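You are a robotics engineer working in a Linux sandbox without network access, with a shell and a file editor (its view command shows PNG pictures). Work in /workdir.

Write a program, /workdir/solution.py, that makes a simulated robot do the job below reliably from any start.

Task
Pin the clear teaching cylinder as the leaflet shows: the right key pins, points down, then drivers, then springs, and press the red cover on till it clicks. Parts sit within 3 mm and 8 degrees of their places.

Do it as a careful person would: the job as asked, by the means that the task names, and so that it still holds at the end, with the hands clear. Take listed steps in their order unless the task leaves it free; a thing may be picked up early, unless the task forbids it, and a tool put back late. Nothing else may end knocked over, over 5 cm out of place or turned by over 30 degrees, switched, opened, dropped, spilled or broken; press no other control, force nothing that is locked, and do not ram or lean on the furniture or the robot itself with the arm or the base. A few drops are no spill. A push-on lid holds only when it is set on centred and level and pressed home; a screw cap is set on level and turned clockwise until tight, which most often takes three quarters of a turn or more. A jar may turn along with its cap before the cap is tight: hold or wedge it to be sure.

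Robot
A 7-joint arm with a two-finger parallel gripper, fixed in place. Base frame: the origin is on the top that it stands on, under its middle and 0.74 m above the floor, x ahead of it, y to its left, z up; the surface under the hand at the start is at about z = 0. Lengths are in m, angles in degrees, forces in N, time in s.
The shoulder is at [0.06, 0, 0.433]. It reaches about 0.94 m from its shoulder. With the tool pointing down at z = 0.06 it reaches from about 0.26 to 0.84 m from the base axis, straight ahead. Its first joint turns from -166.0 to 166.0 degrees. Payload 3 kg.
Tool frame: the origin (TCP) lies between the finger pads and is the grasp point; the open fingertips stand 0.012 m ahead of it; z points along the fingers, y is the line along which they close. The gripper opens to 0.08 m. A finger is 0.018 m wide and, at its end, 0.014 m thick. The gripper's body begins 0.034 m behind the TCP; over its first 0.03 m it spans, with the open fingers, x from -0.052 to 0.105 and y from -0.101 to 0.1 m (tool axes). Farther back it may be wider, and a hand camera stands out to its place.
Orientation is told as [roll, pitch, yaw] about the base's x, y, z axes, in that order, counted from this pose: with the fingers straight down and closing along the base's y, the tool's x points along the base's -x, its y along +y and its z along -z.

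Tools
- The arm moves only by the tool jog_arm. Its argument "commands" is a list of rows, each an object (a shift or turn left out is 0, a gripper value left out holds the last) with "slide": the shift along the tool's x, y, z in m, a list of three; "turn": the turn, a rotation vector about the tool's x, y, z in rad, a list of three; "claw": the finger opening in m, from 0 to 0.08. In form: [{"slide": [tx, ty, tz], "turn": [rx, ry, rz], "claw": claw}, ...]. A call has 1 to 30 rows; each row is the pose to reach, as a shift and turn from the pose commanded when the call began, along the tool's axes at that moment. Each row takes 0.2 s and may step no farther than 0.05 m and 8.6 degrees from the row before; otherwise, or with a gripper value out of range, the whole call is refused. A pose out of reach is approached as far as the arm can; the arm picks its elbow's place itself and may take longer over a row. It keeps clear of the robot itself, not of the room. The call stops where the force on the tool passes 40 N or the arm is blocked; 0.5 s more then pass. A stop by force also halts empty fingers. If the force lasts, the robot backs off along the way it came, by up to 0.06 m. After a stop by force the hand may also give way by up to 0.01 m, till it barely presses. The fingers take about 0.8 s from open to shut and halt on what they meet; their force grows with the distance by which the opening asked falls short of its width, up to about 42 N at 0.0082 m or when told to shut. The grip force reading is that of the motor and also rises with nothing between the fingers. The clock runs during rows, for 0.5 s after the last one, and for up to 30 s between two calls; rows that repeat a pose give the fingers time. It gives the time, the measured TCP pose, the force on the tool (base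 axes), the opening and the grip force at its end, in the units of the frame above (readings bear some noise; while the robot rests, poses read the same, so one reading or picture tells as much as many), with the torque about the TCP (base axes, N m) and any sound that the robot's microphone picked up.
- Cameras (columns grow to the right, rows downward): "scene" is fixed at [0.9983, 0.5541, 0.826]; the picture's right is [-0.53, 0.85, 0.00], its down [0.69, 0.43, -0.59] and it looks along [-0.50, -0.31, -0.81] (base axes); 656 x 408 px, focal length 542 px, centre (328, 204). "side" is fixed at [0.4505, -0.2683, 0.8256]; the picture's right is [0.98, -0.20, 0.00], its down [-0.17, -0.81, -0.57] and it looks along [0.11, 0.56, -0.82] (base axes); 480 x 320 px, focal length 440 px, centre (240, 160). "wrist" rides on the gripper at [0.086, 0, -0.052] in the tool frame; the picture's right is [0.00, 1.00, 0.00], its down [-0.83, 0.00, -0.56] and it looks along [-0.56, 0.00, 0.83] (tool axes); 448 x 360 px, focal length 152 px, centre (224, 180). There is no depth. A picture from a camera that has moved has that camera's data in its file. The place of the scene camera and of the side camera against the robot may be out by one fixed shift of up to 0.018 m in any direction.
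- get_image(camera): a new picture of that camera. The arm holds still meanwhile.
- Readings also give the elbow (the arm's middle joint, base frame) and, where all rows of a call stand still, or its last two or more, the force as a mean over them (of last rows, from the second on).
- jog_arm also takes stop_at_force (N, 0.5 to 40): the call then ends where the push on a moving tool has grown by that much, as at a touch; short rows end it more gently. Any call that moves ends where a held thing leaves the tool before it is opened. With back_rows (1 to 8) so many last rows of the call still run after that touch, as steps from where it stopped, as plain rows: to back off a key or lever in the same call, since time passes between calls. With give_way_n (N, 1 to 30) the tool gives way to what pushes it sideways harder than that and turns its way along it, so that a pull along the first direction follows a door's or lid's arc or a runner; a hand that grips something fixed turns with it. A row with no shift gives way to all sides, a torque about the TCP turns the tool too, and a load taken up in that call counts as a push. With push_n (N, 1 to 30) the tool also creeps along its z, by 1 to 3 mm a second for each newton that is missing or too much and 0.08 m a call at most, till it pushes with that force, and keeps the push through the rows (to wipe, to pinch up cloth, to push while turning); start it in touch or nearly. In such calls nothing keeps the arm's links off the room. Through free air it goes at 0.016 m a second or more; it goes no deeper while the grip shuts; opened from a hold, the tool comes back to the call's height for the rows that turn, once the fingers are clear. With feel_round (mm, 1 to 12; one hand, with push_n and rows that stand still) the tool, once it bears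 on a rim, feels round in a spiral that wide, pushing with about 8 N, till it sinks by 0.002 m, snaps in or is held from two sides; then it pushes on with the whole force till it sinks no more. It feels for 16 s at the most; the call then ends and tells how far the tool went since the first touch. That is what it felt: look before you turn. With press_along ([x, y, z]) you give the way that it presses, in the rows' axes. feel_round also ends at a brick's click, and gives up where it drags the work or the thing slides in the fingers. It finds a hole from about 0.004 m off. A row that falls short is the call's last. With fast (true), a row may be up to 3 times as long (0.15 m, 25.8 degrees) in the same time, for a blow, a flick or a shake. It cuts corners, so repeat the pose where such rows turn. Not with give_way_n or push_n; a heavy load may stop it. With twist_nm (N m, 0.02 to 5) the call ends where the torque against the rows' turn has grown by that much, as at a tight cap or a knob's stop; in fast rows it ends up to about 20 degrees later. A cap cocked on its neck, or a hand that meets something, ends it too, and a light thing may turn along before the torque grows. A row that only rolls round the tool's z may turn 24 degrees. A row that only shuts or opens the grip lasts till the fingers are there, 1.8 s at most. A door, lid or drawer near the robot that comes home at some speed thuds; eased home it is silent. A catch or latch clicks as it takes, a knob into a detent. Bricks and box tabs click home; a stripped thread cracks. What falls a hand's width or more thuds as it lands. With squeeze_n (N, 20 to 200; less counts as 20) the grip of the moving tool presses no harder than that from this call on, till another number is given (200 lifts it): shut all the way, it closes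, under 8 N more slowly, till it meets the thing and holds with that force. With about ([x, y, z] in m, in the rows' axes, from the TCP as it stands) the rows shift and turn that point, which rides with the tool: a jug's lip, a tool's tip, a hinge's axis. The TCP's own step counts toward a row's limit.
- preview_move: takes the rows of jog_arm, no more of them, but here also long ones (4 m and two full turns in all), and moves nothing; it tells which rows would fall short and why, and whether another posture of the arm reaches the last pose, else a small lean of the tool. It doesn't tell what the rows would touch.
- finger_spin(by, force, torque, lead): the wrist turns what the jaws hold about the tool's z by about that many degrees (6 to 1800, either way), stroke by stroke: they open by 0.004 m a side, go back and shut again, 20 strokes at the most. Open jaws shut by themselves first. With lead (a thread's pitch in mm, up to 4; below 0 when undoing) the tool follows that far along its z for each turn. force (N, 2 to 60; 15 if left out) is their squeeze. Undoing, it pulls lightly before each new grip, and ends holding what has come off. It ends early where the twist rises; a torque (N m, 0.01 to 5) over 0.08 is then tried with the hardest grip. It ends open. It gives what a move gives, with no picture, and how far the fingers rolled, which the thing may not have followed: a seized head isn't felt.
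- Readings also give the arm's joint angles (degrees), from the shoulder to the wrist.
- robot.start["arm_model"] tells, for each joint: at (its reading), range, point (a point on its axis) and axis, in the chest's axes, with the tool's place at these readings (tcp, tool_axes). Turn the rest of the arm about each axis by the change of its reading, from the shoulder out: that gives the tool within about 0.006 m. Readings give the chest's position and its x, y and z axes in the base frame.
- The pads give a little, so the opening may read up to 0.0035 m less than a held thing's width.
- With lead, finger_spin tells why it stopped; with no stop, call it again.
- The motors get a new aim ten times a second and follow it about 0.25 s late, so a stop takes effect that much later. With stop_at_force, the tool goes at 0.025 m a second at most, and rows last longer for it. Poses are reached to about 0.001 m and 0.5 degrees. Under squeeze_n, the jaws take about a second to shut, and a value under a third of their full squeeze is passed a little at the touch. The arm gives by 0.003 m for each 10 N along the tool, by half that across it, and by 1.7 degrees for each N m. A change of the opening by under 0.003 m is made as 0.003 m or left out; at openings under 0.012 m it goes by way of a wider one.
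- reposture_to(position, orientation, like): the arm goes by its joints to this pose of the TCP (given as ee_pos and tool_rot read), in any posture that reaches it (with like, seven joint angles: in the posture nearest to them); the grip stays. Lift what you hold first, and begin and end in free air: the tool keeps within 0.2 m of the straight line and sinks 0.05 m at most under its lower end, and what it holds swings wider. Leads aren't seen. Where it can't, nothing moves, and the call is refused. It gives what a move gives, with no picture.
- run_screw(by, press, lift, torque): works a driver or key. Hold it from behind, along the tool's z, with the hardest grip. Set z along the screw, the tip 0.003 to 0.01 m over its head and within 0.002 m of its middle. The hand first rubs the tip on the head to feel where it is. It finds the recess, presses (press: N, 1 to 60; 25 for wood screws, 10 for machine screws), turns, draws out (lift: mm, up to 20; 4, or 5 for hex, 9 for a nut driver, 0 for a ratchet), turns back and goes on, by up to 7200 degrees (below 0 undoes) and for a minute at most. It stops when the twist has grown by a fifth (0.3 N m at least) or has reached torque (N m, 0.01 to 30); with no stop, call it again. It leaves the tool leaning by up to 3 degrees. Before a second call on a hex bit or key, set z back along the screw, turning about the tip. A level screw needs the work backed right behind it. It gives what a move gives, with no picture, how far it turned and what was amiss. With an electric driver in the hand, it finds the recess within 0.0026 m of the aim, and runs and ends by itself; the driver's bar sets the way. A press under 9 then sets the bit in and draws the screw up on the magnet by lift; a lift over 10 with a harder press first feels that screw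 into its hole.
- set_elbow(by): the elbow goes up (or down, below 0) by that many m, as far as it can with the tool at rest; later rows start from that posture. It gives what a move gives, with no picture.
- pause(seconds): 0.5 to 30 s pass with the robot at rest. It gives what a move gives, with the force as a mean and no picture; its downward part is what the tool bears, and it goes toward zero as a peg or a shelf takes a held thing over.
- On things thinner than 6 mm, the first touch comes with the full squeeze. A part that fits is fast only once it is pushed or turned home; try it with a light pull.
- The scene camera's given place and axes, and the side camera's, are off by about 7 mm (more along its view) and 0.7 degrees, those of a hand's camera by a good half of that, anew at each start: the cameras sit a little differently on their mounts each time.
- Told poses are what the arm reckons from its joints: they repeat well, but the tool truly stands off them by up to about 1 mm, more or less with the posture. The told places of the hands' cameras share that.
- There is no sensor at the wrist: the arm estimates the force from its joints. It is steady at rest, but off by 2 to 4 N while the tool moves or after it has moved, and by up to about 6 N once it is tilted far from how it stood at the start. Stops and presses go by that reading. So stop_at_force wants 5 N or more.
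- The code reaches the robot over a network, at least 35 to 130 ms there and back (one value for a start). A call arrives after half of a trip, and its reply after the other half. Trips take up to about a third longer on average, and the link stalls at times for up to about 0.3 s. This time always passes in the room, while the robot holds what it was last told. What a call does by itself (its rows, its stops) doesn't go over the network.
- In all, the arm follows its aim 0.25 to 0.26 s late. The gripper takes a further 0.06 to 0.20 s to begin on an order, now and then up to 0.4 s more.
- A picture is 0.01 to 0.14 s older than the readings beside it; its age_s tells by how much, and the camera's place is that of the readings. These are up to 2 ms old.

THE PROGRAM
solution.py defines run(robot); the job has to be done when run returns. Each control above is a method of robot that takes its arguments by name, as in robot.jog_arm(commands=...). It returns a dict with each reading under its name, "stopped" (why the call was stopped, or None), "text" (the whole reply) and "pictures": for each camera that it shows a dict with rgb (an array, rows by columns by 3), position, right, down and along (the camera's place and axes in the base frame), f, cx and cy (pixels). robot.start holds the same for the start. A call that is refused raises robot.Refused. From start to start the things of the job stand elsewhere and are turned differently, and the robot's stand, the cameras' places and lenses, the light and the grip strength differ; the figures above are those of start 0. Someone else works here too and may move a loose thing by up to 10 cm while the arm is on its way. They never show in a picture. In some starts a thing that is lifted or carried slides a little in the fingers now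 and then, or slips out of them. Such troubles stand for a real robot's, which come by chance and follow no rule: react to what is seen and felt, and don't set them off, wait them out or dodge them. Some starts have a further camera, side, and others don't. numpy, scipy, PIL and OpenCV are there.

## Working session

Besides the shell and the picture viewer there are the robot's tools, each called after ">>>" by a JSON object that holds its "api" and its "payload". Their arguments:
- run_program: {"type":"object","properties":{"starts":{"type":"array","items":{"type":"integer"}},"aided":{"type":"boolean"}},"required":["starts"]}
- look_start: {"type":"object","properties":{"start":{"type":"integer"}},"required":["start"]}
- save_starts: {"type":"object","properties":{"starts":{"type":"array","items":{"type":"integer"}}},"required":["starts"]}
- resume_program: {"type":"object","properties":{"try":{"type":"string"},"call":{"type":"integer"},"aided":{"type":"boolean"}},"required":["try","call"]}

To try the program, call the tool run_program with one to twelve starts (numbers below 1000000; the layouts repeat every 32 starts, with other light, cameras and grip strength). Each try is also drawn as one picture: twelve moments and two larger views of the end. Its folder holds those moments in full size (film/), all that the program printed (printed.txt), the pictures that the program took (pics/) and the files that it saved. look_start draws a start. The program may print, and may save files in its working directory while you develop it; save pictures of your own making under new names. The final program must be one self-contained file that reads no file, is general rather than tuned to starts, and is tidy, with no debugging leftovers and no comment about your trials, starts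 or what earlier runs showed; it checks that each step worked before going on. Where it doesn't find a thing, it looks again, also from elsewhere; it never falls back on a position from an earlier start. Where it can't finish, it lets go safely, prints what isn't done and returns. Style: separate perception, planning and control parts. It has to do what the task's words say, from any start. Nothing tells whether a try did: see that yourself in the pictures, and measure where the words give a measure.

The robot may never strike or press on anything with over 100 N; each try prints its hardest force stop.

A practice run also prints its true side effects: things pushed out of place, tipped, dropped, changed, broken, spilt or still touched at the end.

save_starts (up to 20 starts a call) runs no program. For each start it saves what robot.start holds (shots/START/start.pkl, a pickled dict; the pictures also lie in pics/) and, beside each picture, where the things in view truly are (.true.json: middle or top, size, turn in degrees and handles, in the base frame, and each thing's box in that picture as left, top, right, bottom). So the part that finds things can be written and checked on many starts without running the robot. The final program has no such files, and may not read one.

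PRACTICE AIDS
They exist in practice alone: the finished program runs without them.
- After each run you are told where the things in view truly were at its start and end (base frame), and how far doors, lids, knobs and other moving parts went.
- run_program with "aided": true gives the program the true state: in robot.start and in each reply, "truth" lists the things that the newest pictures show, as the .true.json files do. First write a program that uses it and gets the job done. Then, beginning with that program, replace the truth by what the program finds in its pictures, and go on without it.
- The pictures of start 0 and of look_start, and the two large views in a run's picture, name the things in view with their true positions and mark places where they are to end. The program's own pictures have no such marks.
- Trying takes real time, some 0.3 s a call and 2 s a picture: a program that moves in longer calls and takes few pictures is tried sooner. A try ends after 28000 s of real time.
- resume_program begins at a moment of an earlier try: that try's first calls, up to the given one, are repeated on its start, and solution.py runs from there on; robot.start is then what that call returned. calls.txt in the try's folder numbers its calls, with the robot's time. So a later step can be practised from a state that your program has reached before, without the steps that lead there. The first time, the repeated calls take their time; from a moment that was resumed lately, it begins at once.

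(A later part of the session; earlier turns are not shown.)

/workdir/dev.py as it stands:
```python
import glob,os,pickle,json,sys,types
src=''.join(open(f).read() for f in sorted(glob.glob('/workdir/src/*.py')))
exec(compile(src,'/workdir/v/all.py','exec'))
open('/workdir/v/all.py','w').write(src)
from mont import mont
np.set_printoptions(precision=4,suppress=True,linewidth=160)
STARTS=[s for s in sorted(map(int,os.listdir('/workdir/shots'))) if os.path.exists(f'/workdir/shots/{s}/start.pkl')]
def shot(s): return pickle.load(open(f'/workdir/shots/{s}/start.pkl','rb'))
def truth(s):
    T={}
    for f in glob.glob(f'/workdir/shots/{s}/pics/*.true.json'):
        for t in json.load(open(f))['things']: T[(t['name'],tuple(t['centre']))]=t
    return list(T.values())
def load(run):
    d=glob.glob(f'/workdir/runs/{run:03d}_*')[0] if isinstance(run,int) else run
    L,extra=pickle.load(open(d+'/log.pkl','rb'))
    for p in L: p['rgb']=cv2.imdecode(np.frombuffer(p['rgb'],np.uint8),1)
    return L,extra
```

>>> {"api": "run_program", "payload": {"starts": [113,111,103,97,117,100,101,98], "aided": true}}

```text
start 113: the program ran to its end; ended at 584 s after 358 calls; force stops 0; side effects: none; picture: runs/043_start113/film.png
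truly, at the start (base frame, m): green key pin middle [0.241, 0.54, 0.018], turned -137.0 degrees; brass driver pin middle [0.399, 0.714, 0.015], turned -142.0 degrees; pin spring middle [0.065, 0.511, 0.012], turned -142.0 degrees; red key pin middle [0.305, 0.6, 0.015], turned -137.0 degrees; brass driver pin middle [0.424, 0.681, 0.015], turned -142.0 degrees; pin spring middle [0.151, 0.465, 0.016], turned -135.0 degrees; purple key pin middle [0.255, 0.621, 0.021], turned -137.0 degrees; brass driver pin middle [0.45, 0.648, 0.015], turned -142.0 degrees; pin spring middle [0.2, 0.487, 0.012], turned 28.0 degrees; yellow key pin middle [0.273, 0.57, 0.017], turned -137.0 degrees; brass driver pin middle [0.476, 0.615, 0.015], turned -142.0 degrees; pin spring middle [0.245, 0.412, 0.012], turned 64.0 degrees; blue key pin middle [0.216, 0.683, 0.016], turned 47.0 degrees; brass driver pin middle [0.5, 0.505, 0.011], turned 49.0 degrees; pin spring middle [0.394, 0.347, 0.012], turned -112.0 degrees; red spring cover middle [0.044, 0.407, 0.008], turned -102.0 degrees
truly, at the end (base frame, m): green key pin middle [0.36, 0.523, 0.067], turned 12.0 degrees; pin spring middle [0.33, 0.493, 0.115], turned -126.0 degrees; red key pin middle [0.345, 0.507, 0.07], turned 47.0 degrees; brass driver pin middle [0.301, 0.463, 0.092], turned -139.0 degrees; pin spring middle [0.36, 0.522, 0.115], turned -126.0 degrees; purple key pin middle [0.331, 0.493, 0.064], turned -100.0 degrees; brass driver pin middle [0.331, 0.493, 0.092], turned -99.0 degrees; pin spring middle [0.316, 0.478, 0.115], turned -31.0 degrees; yellow key pin middle [0.315, 0.479, 0.069], turned 34.0 degrees; pin spring middle [0.3, 0.463, 0.115], turned 154.0 degrees; blue key pin middle [0.3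, 0.463, 0.066], turned 82.0 degrees; brass driver pin middle [0.36, 0.523, 0.092], turned 54.0 degrees; pin spring middle [0.345, 0.508, 0.115], turned -143.0 degrees; red spring cover middle [0.33, 0.493, 0.128], turned -135.0 degrees; teaching cylinder middle [0.345, 0.508, 0.064], turned -135.0 degrees; pink key pin middle [0.223, 0.591, 0.023], turned -137.0 degrees
Done: the key pins, drivers and springs are in, and the cover has clicked.

start 111: the program ran to its end; ended at 584 s after 358 calls; force stops 3, the hardest at 40 N; side effects: none; picture: runs/043_start111/film.png
truly, at the start (base frame, m): green key pin middle [0.566, -0.323, 0.018], turned 0.0 degrees; brass driver pin middle [0.281, -0.324, 0.015], turned -12.0 degrees; pin spring middle [0.737, -0.334, 0.012], turned -87.0 degrees; red key pin middle [0.478, -0.323, 0.015], turned 0.0 degrees; brass driver pin middle [0.29, -0.283, 0.015], turned -12.0 degrees; pin spring middle [0.619, -0.355, 0.012], turned -107.0 degrees; purple key pin middle [0.5, -0.439, 0.017], turned -142.0 degrees; brass driver pin middle [0.299, -0.242, 0.015], turned -12.0 degrees; pin spring middle [0.625, -0.315, 0.012], turned -26.0 degrees; yellow key pin middle [0.522, -0.323, 0.017], turned 0.0 degrees; brass driver pin middle [0.308, -0.201, 0.015], turned -12.0 degrees; pin spring middle [0.665, -0.238, 0.016], turned 0.0 degrees; blue key pin middle [0.353, -0.409, 0.016], turned -50.0 degrees; brass driver pin middle [0.317, -0.16, 0.015], turned -12.0 degrees; pin spring middle [0.593, -0.104, 0.012], turned 153.0 degrees; red spring cover middle [0.776, -0.199, 0.008], turned 37.0 degrees
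truly, at the end (base frame, m): green key pin middle [0.472, -0.214, 0.067], turned 2.0 degrees; brass driver pin middle [0.535, -0.214, 0.092], turned -79.0 degrees; pin spring middle [0.472, -0.214, 0.115], turned 22.0 degrees; red key pin middle [0.493, -0.215, 0.07], turned 9.0 degrees; brass driver pin middle [0.493, -0.215, 0.092], turned -80.0 degrees; pin spring middle [0.536, -0.214, 0.115], turned 173.0 degrees; purple key pin middle [0.515, -0.214, 0.064], turned 144.0 degrees; brass driver pin middle [0.514, -0.215, 0.092], turned -86.0 degrees; pin spring middle [0.557, -0.215, 0.115], turned -106.0 degrees; yellow key pin middle [0.535, -0.214, 0.069], turned -2.0 degrees; brass driver pin middle [0.556, -0.214, 0.092], turned -98.0 degrees; pin spring middle [0.514, -0.215, 0.115], turned -75.0 degrees; blue key pin middle [0.556, -0.215, 0.066], turned -124.0 degrees; brass driver pin middle [0.472, -0.214, 0.092], turned -96.0 degrees; pin spring middle [0.493, -0.214, 0.115], turned 136.0 degrees; red spring cover middle [0.514, -0.215, 0.129], turned 0.0 degrees
Done: the key pins, drivers and springs are in, and the cover has clicked.

start 103: the program ran to its end; ended at 537 s after 349 calls; force stops 4, the hardest at 40 N; side effects: none; picture: runs/043_start103/film.png
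truly, at the start (base frame, m): green key pin middle [0.545, 0.234, 0.018], turned 43.0 degrees; brass driver pin middle [0.439, 0.032, 0.015], turned 58.0 degrees; pin spring middle [0.709, 0.255, 0.012], turned -48.0 degrees; red key pin middle [0.481, 0.175, 0.015], turned 43.0 degrees; brass driver pin middle [0.404, 0.054, 0.015], turned 58.0 degrees; pin spring middle [0.581, 0.274, 0.012], turned -158.0 degrees; purple key pin middle [0.531, 0.153, 0.021], turned 43.0 degrees; brass driver pin middle [0.368, 0.076, 0.015], turned 58.0 degrees; pin spring middle [0.598, 0.343, 0.016], turned 45.0 degrees; yellow key pin middle [0.513, 0.204, 0.017], turned 43.0 degrees; brass driver pin middle [0.333, 0.099, 0.015], turned 58.0 degrees; pin spring middle [0.568, 0.373, 0.016], turned 45.0 degrees; blue key pin middle [0.503, 0.02, 0.016], turned -86.0 degrees; brass driver pin middle [0.286, 0.273, 0.011], turned 160.0 degrees; pin spring middle [0.475, 0.427, 0.012], turned 148.0 degrees; red spring cover middle [0.634, 0.521, 0.008], turned 22.0 degrees
truly, at the end (base frame, m): green key pin middle [0.415, 0.253, 0.067], turned 30.0 degrees; brass driver pin middle [0.444, 0.282, 0.092], turned -13.0 degrees; pin spring middle [0.429, 0.267, 0.115], turned 25.0 degrees; red key pin middle [0.43, 0.267, 0.07], turned 64.0 degrees; brass driver pin middle [0.474, 0.312, 0.092], turned 141.0 degrees; pin spring middle [0.445, 0.282, 0.115], turned -149.0 degrees; purple key pin middle [0.444, 0.282, 0.064], turned 104.0 degrees; brass driver pin middle [0.43, 0.267, 0.092], turned 142.0 degrees; pin spring middle [0.474, 0.312, 0.115], turned 120.0 degrees; yellow key pin middle [0.459, 0.296, 0.069], turned 38.0 degrees; brass driver pin middle [0.459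, 0.297, 0.092], turned 148.0 degrees; pin spring middle [0.459, 0.297, 0.115], turned -30.0 degrees; blue key pin middle [0.474, 0.312, 0.066], turned -163.0 degrees; brass driver pin middle [0.414, 0.253, 0.092], turned 125.0 degrees; red spring cover middle [0.444, 0.282, 0.128], turned 45.0 degrees; teaching cylinder middle [0.43, 0.267, 0.064], turned 45.0 degrees
Done: the key pins, drivers and springs are in, and the cover has clicked.

start 97: the program ran to its end; ended at 619 s after 377 calls; force stops 2, the hardest at 40 N; side effects: none; picture: runs/043_start97/film.png
truly, at the start (base frame, m): green key pin middle [0.616, -0.323, 0.018], turned 0.0 degrees; brass driver pin middle [0.338, -0.368, 0.015], turned -16.0 degrees; pin spring middle [0.613, -0.442, 0.012], turned 24.0 degrees; red key pin middle [0.528, -0.323, 0.015], turned 0.0 degrees; brass driver pin middle [0.349, -0.327, 0.015], turned -16.0 degrees; pin spring middle [0.723, -0.386, 0.016], turned 1.0 degrees; purple key pin middle [0.567, -0.438, 0.017], turned -107.0 degrees; brass driver pin middle [0.361, -0.287, 0.015], turned -16.0 degrees; pin spring middle [0.722, -0.344, 0.016], turned 1.0 degrees; yellow key pin middle [0.572, -0.323, 0.017], turned 0.0 degrees; brass driver pin middle [0.372, -0.247, 0.015], turned -16.0 degrees; pin spring middle [0.721, -0.302, 0.016], turned 1.0 degrees; blue key pin middle [0.454, -0.414, 0.016], turned 135.0 degrees; brass driver pin middle [0.383, -0.206, 0.015], turned -16.0 degrees; pin spring middle [0.734, -0.161, 0.012], turned -85.0 degrees; red spring cover middle [0.847, -0.271, 0.008], turned 158.0 degrees
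truly, at the end (base frame, m): green key pin middle [0.522, -0.214, 0.067], turned 4.0 degrees; brass driver pin middle [0.586, -0.214, 0.092], turned -72.0 degrees; pin spring middle [0.564, -0.214, 0.115], turned -44.0 degrees; red key pin middle [0.543, -0.215, 0.07], turned 8.0 degrees; brass driver pin middle [0.544, -0.215, 0.092], turned -81.0 degrees; pin spring middle [0.523, -0.215, 0.115], turned 92.0 degrees; purple key pin middle [0.564, -0.215, 0.064], turned 174.0 degrees; brass driver pin middle [0.523, -0.214, 0.092], turned -91.0 degrees; pin spring middle [0.585, -0.215, 0.115], turned 92.0 degrees; yellow key pin middle [0.585, -0.215, 0.069], turned -1.0 degrees; brass driver pin middle [0.565, -0.215, 0.092], turned -107.0 degrees; pin spring middle [0.543, -0.215, 0.115], turned 83.0 degrees; blue key pin middle [0.607, -0.214, 0.066], turned 59.0 degrees; brass driver pin middle [0.606, -0.215, 0.092], turned -71.0 degrees; pin spring middle [0.606, -0.214, 0.115], turned -46.0 degrees; red spring cover middle [0.564, -0.215, 0.128], turned 180.0 degrees
Done: the key pins, drivers and springs are in, and the cover has clicked.

start 117: the program ran to its end; ended at 1714 s after 821 calls; force stops 0; side effects: none; picture: runs/043_start117/film.png
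truly, at the start (base frame, m): green key pin middle [0.605, 0.399, 0.014], turned 7.0 degrees; brass driver pin middle [0.459, 0.132, 0.015], turned 39.0 degrees; pin spring middle [0.692, 0.39, 0.016], turned 45.0 degrees; red key pin middle [0.534, 0.248, 0.015], turned 45.0 degrees; brass driver pin middle [0.432, 0.164, 0.015], turned 39.0 degrees; pin spring middle [0.663, 0.419, 0.016], turned 45.0 degrees; purple key pin middle [0.585, 0.228, 0.021], turned 45.0 degrees; brass driver pin middle [0.405, 0.196, 0.015], turned 39.0 degrees; pin spring middle [0.657, 0.466, 0.012], turned -29.0 degrees; yellow key pin middle [0.565, 0.279, 0.017], turned 45.0 degrees; brass driver pin middle [0.329, 0.382, 0.011], turned 125.0 degrees; pin spring middle [0.603, 0.479, 0.016], turned 45.0 degrees; blue key pin middle [0.554, 0.197, 0.02], turned 45.0 degrees; brass driver pin middle [0.292, 0.364, 0.011], turned -29.0 degrees; pin spring middle [0.466, 0.534, 0.012], turned -39.0 degrees; red spring cover middle [0.628, 0.605, 0.008], turned 126.0 degrees
truly, at the end (base frame, m): green key pin middle [0.449, 0.357, 0.067], turned 113.0 degrees; brass driver pin middle [0.493, 0.402, 0.092], turned 111.0 degrees; pin spring middle [0.478, 0.386, 0.115], turned 121.0 degrees; red key pin middle [0.464, 0.371, 0.07], turned 108.0 degrees; brass driver pin middle [0.478, 0.387, 0.092], turned 124.0 degrees; pin spring middle [0.464, 0.372, 0.115], turned 120.0 degrees; purple key pin middle [0.478, 0.387, 0.064], turned 117.0 degrees; brass driver pin middle [0.464, 0.371, 0.092], turned 122.0 degrees; pin spring middle [0.509, 0.416, 0.115], turned 33.0 degrees; yellow key pin middle [0.494, 0.401, 0.069], turned 80.0 degrees; brass driver pin middle [0.508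, 0.416, 0.092], turned 134.0 degrees; pin spring middle [0.449, 0.357, 0.115], turned 106.0 degrees; blue key pin middle [0.509, 0.416, 0.066], turned 124.0 degrees; brass driver pin middle [0.449, 0.357, 0.092], turned -11.0 degrees; pin spring middle [0.494, 0.401, 0.115], turned -47.0 degrees; red spring cover middle [0.669, 0.492, 0.008], turned 126.0 degrees
Stopped: the cover could not be put on. Not done: the cover.

start 100: the program ran to its end; ended at 778 s after 448 calls; force stops 1, the hardest at 40 N; side effects: none; picture: runs/043_start100/film.png
truly, at the start (base frame, m): green key pin middle [0.668, 0.274, 0.014], turned -55.0 degrees; brass driver pin middle [0.457, 0.086, 0.015], turned 48.0 degrees; pin spring middle [0.779, 0.258, 0.012], turned 74.0 degrees; red key pin middle [0.566, 0.18, 0.015], turned 45.0 degrees; brass driver pin middle [0.426, 0.114, 0.015], turned 48.0 degrees; pin spring middle [0.698, 0.313, 0.016], turned 45.0 degrees; purple key pin middle [0.58, 0.041, 0.017], turned 79.0 degrees; brass driver pin middle [0.394, 0.142, 0.015], turned 48.0 degrees; pin spring middle [0.668, 0.343, 0.016], turned 45.0 degrees; yellow key pin middle [0.598, 0.211, 0.017], turned 45.0 degrees; brass driver pin middle [0.363, 0.17, 0.015], turned 48.0 degrees; pin spring middle [0.639, 0.373, 0.016], turned 45.0 degrees; blue key pin middle [0.621, 0.075, 0.016], turned -12.0 degrees; brass driver pin middle [0.332, 0.198, 0.015], turned 48.0 degrees; pin spring middle [0.561, 0.438, 0.012], turned -91.0 degrees; red spring cover middle [0.685, 0.513, 0.008], turned -153.0 degrees
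truly, at the end (base frame, m): green key pin middle [0.486, 0.253, 0.067], turned -128.0 degrees; brass driver pin middle [0.516, 0.283, 0.092], turned 146.0 degrees; pin spring middle [0.486, 0.254, 0.115], turned 135.0 degrees; red key pin middle [0.501, 0.268, 0.07], turned 70.0 degrees; brass driver pin middle [0.546, 0.313, 0.092], turned -79.0 degrees; pin spring middle [0.53, 0.298, 0.115], turned 127.0 degrees; purple key pin middle [0.516, 0.283, 0.064], turned 6.0 degrees; brass driver pin middle [0.531, 0.298, 0.092], turned -17.0 degrees; pin spring middle [0.546, 0.313, 0.115], turned 120.0 degrees; yellow key pin middle [0.531, 0.298, 0.069], turned 46.0 degrees; brass driver pin middle [0.501, 0.268, 0.092], turned 130.0 degrees; pin spring middle [0.516, 0.283, 0.115], turned -28.0 degrees; blue key pin middle [0.546, 0.313, 0.066], turned 55.0 degrees; brass driver pin middle [0.486, 0.254, 0.092], turned 113.0 degrees; pin spring middle [0.501, 0.269, 0.115], turned -67.0 degrees; red spring cover middle [0.516, 0.283, 0.128], turned -135.0 degrees
Done: the key pins, drivers and springs are in, and the cover has clicked.

start 101: the program ran to its end; ended at 700 s after 380 calls; force stops 0; side effects: none; picture: runs/043_start101/film.png
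truly, at the start (base frame, m): green key pin middle [0.572, 0.348, 0.018], turned 44.0 degrees; brass driver pin middle [0.459, 0.145, 0.015], turned 63.0 degrees; pin spring middle [0.683, 0.284, 0.012], turned 125.0 degrees; red key pin middle [0.509, 0.286, 0.015], turned 44.0 degrees; brass driver pin middle [0.422, 0.164, 0.015], turned 63.0 degrees; pin spring middle [0.637, 0.364, 0.012], turned 56.0 degrees; purple key pin middle [0.642, 0.269, 0.017], turned 158.0 degrees; brass driver pin middle [0.384, 0.184, 0.015], turned 63.0 degrees; pin spring middle [0.644, 0.432, 0.016], turned 44.0 degrees; yellow key pin middle [0.541, 0.317, 0.017], turned 44.0 degrees; brass driver pin middle [0.347, 0.203, 0.015], turned 63.0 degrees; pin spring middle [0.614, 0.463, 0.016], turned 44.0 degrees; blue key pin middle [0.614, 0.227, 0.016], turned -44.0 degrees; brass driver pin middle [0.321, 0.362, 0.011], turned -115.0 degrees; pin spring middle [0.502, 0.536, 0.012], turned 145.0 degrees; red spring cover middle [0.672, 0.544, 0.008], turned 140.0 degrees
truly, at the end (base frame, m): green key pin middle [0.45, 0.358, 0.067], turned 45.0 degrees; brass driver pin middle [0.509, 0.417, 0.092], turned 144.0 degrees; pin spring middle [0.465, 0.373, 0.115], turned -150.0 degrees; red key pin middle [0.465, 0.372, 0.07], turned 45.0 degrees; brass driver pin middle [0.494, 0.402, 0.092], turned 146.0 degrees; pin spring middle [0.48, 0.388, 0.115], turned 159.0 degrees; purple key pin middle [0.48, 0.387, 0.064], turned -123.0 degrees; brass driver pin middle [0.479, 0.388, 0.092], turned 151.0 degrees; pin spring middle [0.495, 0.402, 0.115], turned 118.0 degrees; yellow key pin middle [0.494, 0.402, 0.069], turned 45.0 degrees; brass driver pin middle [0.465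, 0.372, 0.092], turned 125.0 degrees; pin spring middle [0.509, 0.417, 0.115], turned 15.0 degrees; blue key pin middle [0.51, 0.417, 0.066], turned 36.0 degrees; brass driver pin middle [0.45, 0.358, 0.092], turned -141.0 degrees; pin spring middle [0.45, 0.357, 0.115], turned 150.0 degrees; red spring cover middle [0.48, 0.387, 0.128], turned -135.0 degrees
Done: the key pins, drivers and springs are in, and the cover has clicked.

start 98: the program ran to its end; ended at 714 s after 448 calls; force stops 2, the hardest at 40 N; side effects: none; picture: runs/043_start98/film.png
truly, at the start (base frame, m): green key pin middle [0.273, 0.566, 0.018], turned 90.0 degrees; brass driver pin middle [0.319, 0.279, 0.015], turned 86.0 degrees; pin spring middle [0.275, 0.663, 0.016], turned 85.0 degrees; red key pin middle [0.273, 0.478, 0.015], turned 90.0 degrees; brass driver pin middle [0.277, 0.282, 0.015], turned 86.0 degrees; pin spring middle [0.273, 0.615, 0.012], turned 157.0 degrees; purple key pin middle [0.37, 0.559, 0.017], turned -106.0 degrees; brass driver pin middle [0.235, 0.285, 0.015], turned 86.0 degrees; pin spring middle [0.191, 0.67, 0.016], turned 85.0 degrees; yellow key pin middle [0.273, 0.522, 0.017], turned 90.0 degrees; brass driver pin middle [0.193, 0.288, 0.015], turned 86.0 degrees; pin spring middle [0.15, 0.673, 0.016], turned 85.0 degrees; blue key pin middle [0.308, 0.377, 0.016], turned 43.0 degrees; brass driver pin middle [0.044, 0.327, 0.011], turned 170.0 degrees; pin spring middle [0.064, 0.481, 0.012], turned 120.0 degrees; red spring cover middle [0.158, 0.764, 0.008], turned 149.0 degrees
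truly, at the end (base frame, m): green key pin middle [0.165, 0.473, 0.067], turned 91.0 degrees; brass driver pin middle [0.165, 0.557, 0.092], turned 10.0 degrees; pin spring middle [0.165, 0.473, 0.115], turned 167.0 degrees; red key pin middle [0.164, 0.494, 0.07], turned 99.0 degrees; brass driver pin middle [0.164, 0.515, 0.092], turned 125.0 degrees; pin spring middle [0.165, 0.493, 0.115], turned 81.0 degrees; purple key pin middle [0.164, 0.515, 0.064], turned -18.0 degrees; brass driver pin middle [0.165, 0.536, 0.092], turned 177.0 degrees; pin spring middle [0.164, 0.514, 0.115], turned 146.0 degrees; yellow key pin middle [0.165, 0.536, 0.069], turned 92.0 degrees; brass driver pin middle [0.164, 0.494, 0.092], turned 170.0 degrees; pin spring middle [0.165, 0.536, 0.115], turned 131.0 degrees; blue key pin middle [0.165, 0.557, 0.066], turned 150.0 degrees; brass driver pin middle [0.164, 0.473, 0.092], turned -141.0 degrees; pin spring middle [0.165, 0.557, 0.115], turned 99.0 degrees; red spring cover middle [0.165, 0.515, 0.128], turned 90.0 degrees
Done: the key pins, drivers and springs are in, and the cover has clicked.
```

```bash
cd /workdir && cat rep.py | head -40; ls runs/043_start117; wc -l runs/043_start117/out.txt; grep -n -i "cover" runs/043_start117/out.txt | head -80 | cut -c1-220
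```

```text
import sys,re,glob
# compact report of a run: rep.py 012 [start]
for d in sorted(glob.glob(f'runs/{sys.argv[1]}_start'+(sys.argv[2] if sys.argv[2:] else '*'))):
    o=open(d+'/out.txt').read().split('\n');sp=open(d+'/spy.txt').read().split('\n')
    c=lambda r:sum(bool(re.search(r,l)) for l in o)
    print(d[5:],'fill',c(r'^fill'),'feel',c('bear_down'),'survey',c(r'^ *survey'),'appNone',c('approach .*-> None'),'pickNone',c('take .*-> None'),'insF',c('insert .*-> False'),'isinF',c('is_in .*-> False'),'travelF',c('travel .*-> False'),'moveF',c(' move .*-> False'),'elbow',sum(' set ' in l[:9] for l in sp),'heard',[(l.split()[0],re.findall(r'heard: (\w+)',l)[0]) for l in sp if 'heard' in l],'hard',re.findall(r'(\d+), the hardest at (\d+)',''.join(sp))[-1:],'left',[l.split()[0] for l in sp if re.search('slid|slip|left the|leaves',l)],[l for l in o if 'Error' in l or 'GaveUp:' in l])
calls.txt
film
film.png
log.pkl
out.txt
pics
printed.txt
solution.py
spy.txt
231 runs/043_start117/out.txt
144:   approach_cover #355-360 P(630.2 608.0 30.9|47 -24 0) 0.0000 -> P(630.6 608.3 30.3|47 -24 0) S(628.3 605.9 7.7|0.4 0.1 125.8) true [0.628, 0.605, 0.008] yaw 126.0 tilt 0 z [0.0, 0.016]
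147:  drag_cover #355-365 P(630.2 608.0 30.9|47 -24 0) P(601.4 577.3 29.9|47 -12 0) -> None S(598.2 573.7 7.8|0.3 0.0 126.3) true [0.598, 0.573, 0.008] yaw 126.0 tilt 0 z [0.0, 0.016]
149: move_cover #355-366 -> None
150:   approach_cover #366-369 P(602.8 578.6 29.1|47 -10 0) 0.0000 -> P(602.9 578.6 29.0|47 -10 0) S(598.3 573.6 7.6|0.5 -0.1 126.3) true [0.598, 0.573, 0.008] yaw 126.0 tilt 0 z [0.0, 0.016]
154:  drag_cover #366-374 P(602.8 578.6 29.1|47 -10 0) P(695.2 487.1 29.1|47 -10 0) -> None S(691.1 482.6 7.8|0.3 0.0 126.7) true [0.691, 0.482, 0.008] yaw 127.0 tilt 0 z [0.0, 0.016]
156: move_cover #366-375 -> None
157:   approach_cover #375-378 P(696.5 486.7 29.1|37 -10 0) 0.0000 -> P(696.4 486.6 28.9|38 -10 0) S(691.0 482.5 7.5|0.5 0.0 126.9) true [0.691, 0.482, 0.008] yaw 127.0 tilt 0 z [0.0, 0.016]
160:  drag_cover #375-383 P(696.5 486.7 29.1|37 -10 0) P(674.3 497.0 28.5|37 -5 0) -> None S(668.9 492.4 7.6|0.2 -0.0 126.6) true [0.669, 0.492, 0.008] yaw 126.0 tilt 0 z [0.0, 0.016]
162: move_cover #375-384 -> None
164: move_cover #384-385 -> None
167: find_cover #385-415 -> None S(669.4 492.3 7.5|-0.1 -0.0 126.5) true [0.669, 0.492, 0.008] yaw 126.0 tilt 0 z [0.0, 0.016]
169: move_cover #415-416 -> None
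172: find_cover #416-451 -> None S(668.9 491.6 8.7|-0.0 0.2 126.3) true [0.669, 0.492, 0.008] yaw 126.0 tilt 0 z [0.0, 0.016]
174: move_cover #451-452 -> None
177: find_cover #452-483 -> None S(668.8 491.9 8.4|0.2 -0.2 126.4) true [0.669, 0.492, 0.008] yaw 126.0 tilt 0 z [0.0, 0.016]
179: move_cover #483-484 -> None
182: find_cover #484-515 -> None S(668.8 491.7 9.1|0.0 0.1 126.4) true [0.669, 0.492, 0.008] yaw 126.0 tilt 0 z [0.0, 0.016]
184: move_cover #515-516 -> None
187: find_cover #516-547 -> None S(667.0 490.6 8.0|0.0 0.0 127.8) true [0.669, 0.492, 0.008] yaw 126.0 tilt 0 z [0.0, 0.016]
189: move_cover #547-548 -> None
192: find_cover #548-583 -> None S(668.9 491.8 8.5|0.1 0.1 126.3) true [0.669, 0.492, 0.008] yaw 126.0 tilt 0 z [0.0, 0.016]
194: move_cover #583-584 -> None
197: find_cover #584-615 -> None S(668.7 492.0 8.2|0.2 -0.1 126.4) true [0.669, 0.492, 0.008] yaw 126.0 tilt 0 z [0.0, 0.016]
199: move_cover #615-616 -> None
202: find_cover #616-651 -> None S(668.6 491.7 9.0|0.0 0.1 126.4) true [0.669, 0.492, 0.008] yaw 126.0 tilt 0 z [0.0, 0.016]
204: move_cover #651-652 -> None
207: find_cover #652-685 -> None S(668.8 492.3 7.9|-0.1 -0.1 126.5) true [0.669, 0.492, 0.008] yaw 126.0 tilt 0 z [0.0, 0.016]
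209: move_cover #685-686 -> None
212: find_cover #686-720 -> None S(668.8 491.5 8.2|-0.0 0.3 126.3) true [0.669, 0.492, 0.008] yaw 126.0 tilt 0 z [0.0, 0.016]
214: move_cover #720-721 -> None
217: find_cover #721-752 -> None S(668.5 492.1 8.1|0.3 -0.1 126.3) true [0.669, 0.492, 0.008] yaw 126.0 tilt 0 z [0.0, 0.016]
219: move_cover #752-753 -> None
222: find_cover #753-786 -> None S(668.6 491.5 9.3|0.1 0.1 126.5) true [0.669, 0.492, 0.008] yaw 126.0 tilt 0 z [0.0, 0.016]
224: move_cover #786-787 -> None
227: find_cover #787-818 -> None S(667.0 490.4 8.0|0.0 0.0 128.0) true [0.669, 0.492, 0.008] yaw 126.0 tilt 0 z [0.0, 0.016]
229: move_cover #818-819 -> None
```

View /workdir/runs/043_start117/film.png

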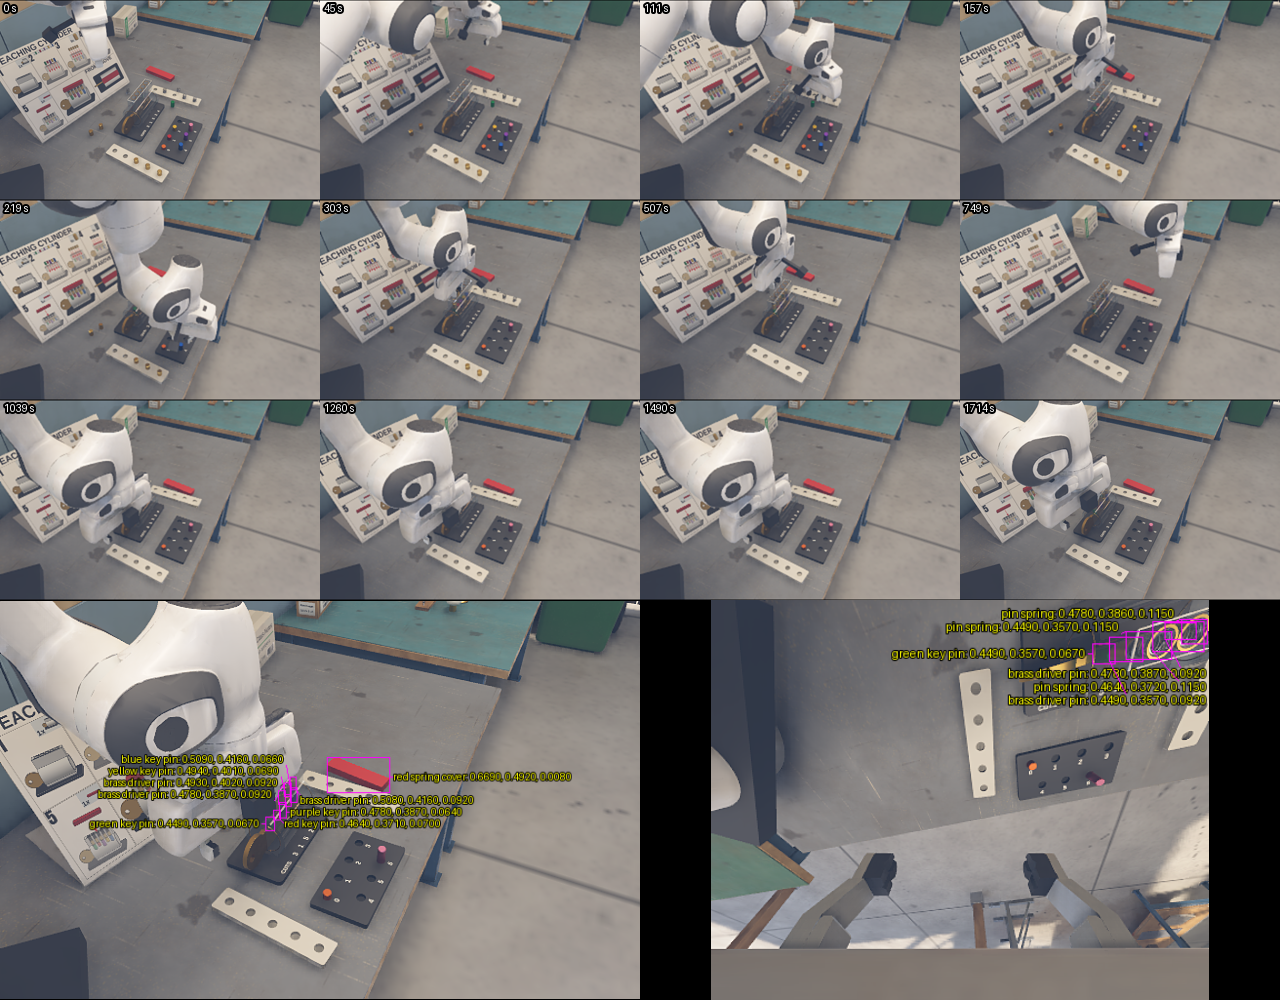

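```bash
cd /workdir && sed -n 138,170p runs/043_start117/out.txt | cut -c1-260; cat data.py | head -80; cat t99.py | head -60
```

```text
  lower #350-351 P(508.8 416.2 141.5|135 -0 0) -> False P(509.3 416.6 153.5|135 -0 -0) [0.9, 0.1, 0.8] 
  bear_down #351-352 -> False P(506.8 417.8 140.2|135 -0 0) [1.3, 1.5, 0.6] it sank and bears again, or is held from two sides
 insert #347-354 spring_180^-90(-0.4 0.0 14.0 0.47) 4 -> True
  check_cylinder #355-355  -> None F(478.7 386.8 45.3)
 is_in #354-355 spring 4 -> True
fill #337-355 spring 4 -> None
   approach_cover #355-360 P(630.2 608.0 30.9|47 -24 0) 0.0000 -> P(630.6 608.3 30.3|47 -24 0) S(628.3 605.9 7.7|0.4 0.1 125.8) true [0.628, 0.605, 0.008] yaw 126.0 tilt 0 z [0.0, 0.016]
   bear_down #361-362 -> True P(632.1 610.7 30.5|47 -25 0) [0.7, -0.6, 8.1] None
   bear_down #362-363 -> True P(604.0 580.2 29.5|47 -12 0) [2.1, 0.6, 6.9] None
  drag_cover #355-365 P(630.2 608.0 30.9|47 -24 0) P(601.4 577.3 29.9|47 -12 0) -> None S(598.2 573.7 7.8|0.3 0.0 126.3) true [0.598, 0.573, 0.008] yaw 126.0 tilt 0 z [0.0, 0.016]
  let_go #365-366 -> None
 move_cover #355-366 -> None
   approach_cover #366-369 P(602.8 578.6 29.1|47 -10 0) 0.0000 -> P(602.9 578.6 29.0|47 -10 0) S(598.3 573.6 7.6|0.5 -0.1 126.3) true [0.598, 0.573, 0.008] yaw 126.0 tilt 0 z [0.0, 0.016]
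   bear_down #370-371 -> True P(604.3 579.6 29.5|47 -10 0) [-2.3, -1.3, 8.3] None
   bear_down #371-372 -> True P(698.5 489.5 29.3|47 -10 -0) [-0.3, 0.0, 8.0] None
   move #372-373 P(698.5 489.5 64.3|47 -10 -0) -> False P(696.2 487.4 58.5|47 -10 -0) [0.4, -1.5, -0.2] None
  drag_cover #366-374 P(602.8 578.6 29.1|47 -10 0) P(695.2 487.1 29.1|47 -10 0) -> None S(691.1 482.6 7.8|0.3 0.0 126.7) true [0.691, 0.482, 0.008] yaw 127.0 tilt 0 z [0.0, 0.016]
  let_go #374-375 -> None
 move_cover #366-375 -> None
   approach_cover #375-378 P(696.5 486.7 29.1|37 -10 0) 0.0000 -> P(696.4 486.6 28.9|38 -10 0) S(691.0 482.5 7.5|0.5 0.0 126.9) true [0.691, 0.482, 0.008] yaw 127.0 tilt 0 z [0.0, 0.016]
   bear_down #379-380 -> True P(698.1 487.7 29.5|38 -11 -0) [0.6, 0.8, 6.8] None
   bear_down #380-381 -> True P(677.3 497.8 28.7|37 -5 -0) [2.8, -2.7, 6.7] None
  drag_cover #375-383 P(696.5 486.7 29.1|37 -10 0) P(674.3 497.0 28.5|37 -5 0) -> None S(668.9 492.4 7.6|0.2 -0.0 126.6) true [0.669, 0.492, 0.008] yaw 126.0 tilt 0 z [0.0, 0.016]
  let_go #383-384 -> None
 move_cover #375-384 -> None
  let_go #384-385 -> None
 move_cover #384-385 -> None
  tour #387-415 -> [10]
  survey #415-415 [10] -> None F(478.7 386.8 45.3) S(669.4 492.3 7.5|-0.1 -0.0 126.5) 1 2 orange(503.7 216.4 13.5 0.48) pink(617.2 257.2 22.5 0.27)
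 find_cover #385-415 -> None S(669.4 492.3 7.5|-0.1 -0.0 126.5) true [0.669, 0.492, 0.008] yaw 126.0 tilt 0 z [0.0, 0.016]
  let_go #415-416 -> None
 move_cover #415-416 -> None
  tour #421-451 -> [10]
from dev import *
def tpose(p): r,pi,y=np.radians(p['tool_rot']);return Pose(np.array(p['ee_pos']),y,pi,r)
def hv(p,m): return hand_view(p,tpose(p),p['finger_gap'],m)
C=pickle.load(open('v/cals.pkl','rb'));F=pickle.load(open('v/fix.pkl','rb'))
C2=pickle.load(open('v/cals2.pkl','rb')) if os.path.exists('v/cals2.pkl') else {}
def tpart(t):
    k=t['name'].split()[0];k={'brass':'driver','pin':'spring'}.get(k,k)
    p=Part(k,np.array(t['centre']),score=1.)
    if t['tilt']>20: p.axis=heading(np.radians(t["yaw"]+90))
    return p
def tparts(T): return [tpart(t) for t in T if 'cover' not in t['name']]
def lev(p): return p and Solid(p.at([0,0,.008]),p.axes)
def survey(s):
    d,m,c=C[s];f=F[s];L,_=load(d)
    B=Bench(Flat(*c),Flat(*f['leaflet']),[Flat(*t) for t in f['trays']],[Flat(*t) for t in f['strips']],lev(Flat(*f['cover'])),tparts(truth(s)))
    W=[p for p in L if p['cam']=='wrist']
    V=[hv(p,m) for p in W]
    return B,V,W
def decoys(B):
    t=B.trays[0]
    if t.local([B.cylinder.x,B.cylinder.y,0])[1]<0: t=t.reversed()
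    return [Part('orange',t.at([-.066,.027,.004+.0095])),Part('pink',t.at([.044,-.022,.004+.0185]))]
def full(s,run='011'):
    L,E=load(f'runs/{run}_start{s}')
    B=Bench(Flat(*E['cyl']),Flat(*E['leaflet']),[Flat(*t) for t in E['trays']],[Flat(*t) for t in E['strips']],None,tparts(truth(s)))
    m,c=C2[s,run];B.cylinder=Flat(*c)
    return B,[p for p in L if p['cam']=='wrist'],m
def jobrun(run,s):
    L,E=load(f'runs/{run}_start{s}');f=lambda x:x and Flat(*x)
    return Bench(f(E['cyl']),f(E['leaflet']),[f(t) for t in E['trays']],[f(t) for t in E['strips']],lev(f(E.get('cover')))),L,E['mount']
def calls(L,a,b): return [p for p in L if a<p['call']<=b and p['cam']=='wrist']
def draw(v,parts,half=45,at=None):
    im=np.clip(v.rgb,0,255).astype(np.uint8);k=4;im=cv2.resize(im,None,fx=k,fy=k,interpolation=cv2.INTER_CUBIC)
    for p,c in zip(parts,((255,0,255),(0,255,0),(0,255,255))):
        pts=p.solid.at(p.corners()) if isinstance(p,Part) else p.at(COVER_CORNERS)
        cv2.polylines(im,[cv2.convexHull(((v.project(pts)+.5)*k).round().astype(np.int32))],True,c)
    x,y=(v.project(parts[0].centre if at is None else at)*k).astype(int);h=half*k
    im=cv2.copyMakeBorder(im,h,h,h,h,cv2.BORDER_CONSTANT);return im[max(y,0):y+2*h,max(x,0):x+2*h]
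from data import *
import time
rng=np.random.default_rng(int(sys.argv[1]))
def f(c):
    k=np.abs(c.axes[2]).argmax();l=B.cylinder.local(c.centre)
    return '%s%s(%.3f %.3f %.3f y%.0f)'%(['end','side','up' if c.axes[2,2]>0 else 'down'][k],'' if is_level(c) else '~',l[0],l[1],l[2],np.degrees(wrap(c.flat.yaw-B.cylinder.yaw,np.pi)))
def floor(B,P):
    z=np.zeros(len(P))
    for pl,sz in B.boards: z[(np.abs(pl.local(P)[:,:2])<sz/2).all(1)]=BOARD_Z
    return z
S=box_surface(-COVER_SIZE/2,COVER_SIZE/2,.004)
def rest(B,c):
    best=None
    for r in np.radians(np.arange(-36,37,3)):
        for p in np.radians(np.arange(-9,10,1)):
            s=Solid(c.centre*[1,1,0],turn('z',c.flat.yaw)@turn('xy',[r,p])@turn('z',-c.flat.yaw)@c.axes);P=s.at(S)
            z=(floor(B,P)-P[:,2]).max()
            if best is None or z<best[0]: best=z,s.moved(z*UP)
    return best[1]
def fall(B,c0):
    aside=B.cylinder.at([0,-.055,0]);u=rng.uniform(.3,1.15);u=min(u,1)
    yaw=c0.flat.yaw+u*wrap(B.cylinder.yaw-c0.flat.yaw,np.pi)+rng.normal(0,.25)
    xy=(c0.centre+u*(aside-c0.centre))[:2]+rng.normal(0,.02,2)
    return rest(B,rolled(Solid(np.r_[xy,0],turn('z',yaw)),rng.choice([0,np.pi,np.pi/2],p=[.5,.35,.15])))
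if __name__=='__main__':
  for s in [s for s in C if s in F and s in STARTS][int(sys.argv[1])%2::2]:
    B,_,_=survey(s);B.parts=decoys(B);K=Kinematics(shot(s));c0=B.cover
    for n in range(3):
        B.cover=None
        while True:
            c=fall(B,c0)
            if obstacles_on(B).clearance(c.at(S))>-.001: break
        B.cover=c;o=[f(c)];t=time.time()
        for i in range(7):
            P=Planner(K,B,B.cover)
            if is_face_up(B.cover):
                g=P.cover_grasp(B.cover)
                if g: o.append('cost %.2f'%g.cost);break
                r=None
            else: r=P.cover_turn(B.cover) or P.cover_shift(B.cover)
            if r is None:
                d=P.cover_drag(B.cover,None)
                if d is None: o.append('STUCK');break
                B.cover=rest(B,B.cover.moved((d[1].p-d[0].p)*[.8,.8,0]));o+=['drag',f(B.cover)];continue
            B.cover=r[1];o.append(f(r[1]))
        else: o.append('LOOP')
        print(s,*o,'%.0fs'%(time.time()-t),flush=True)
```

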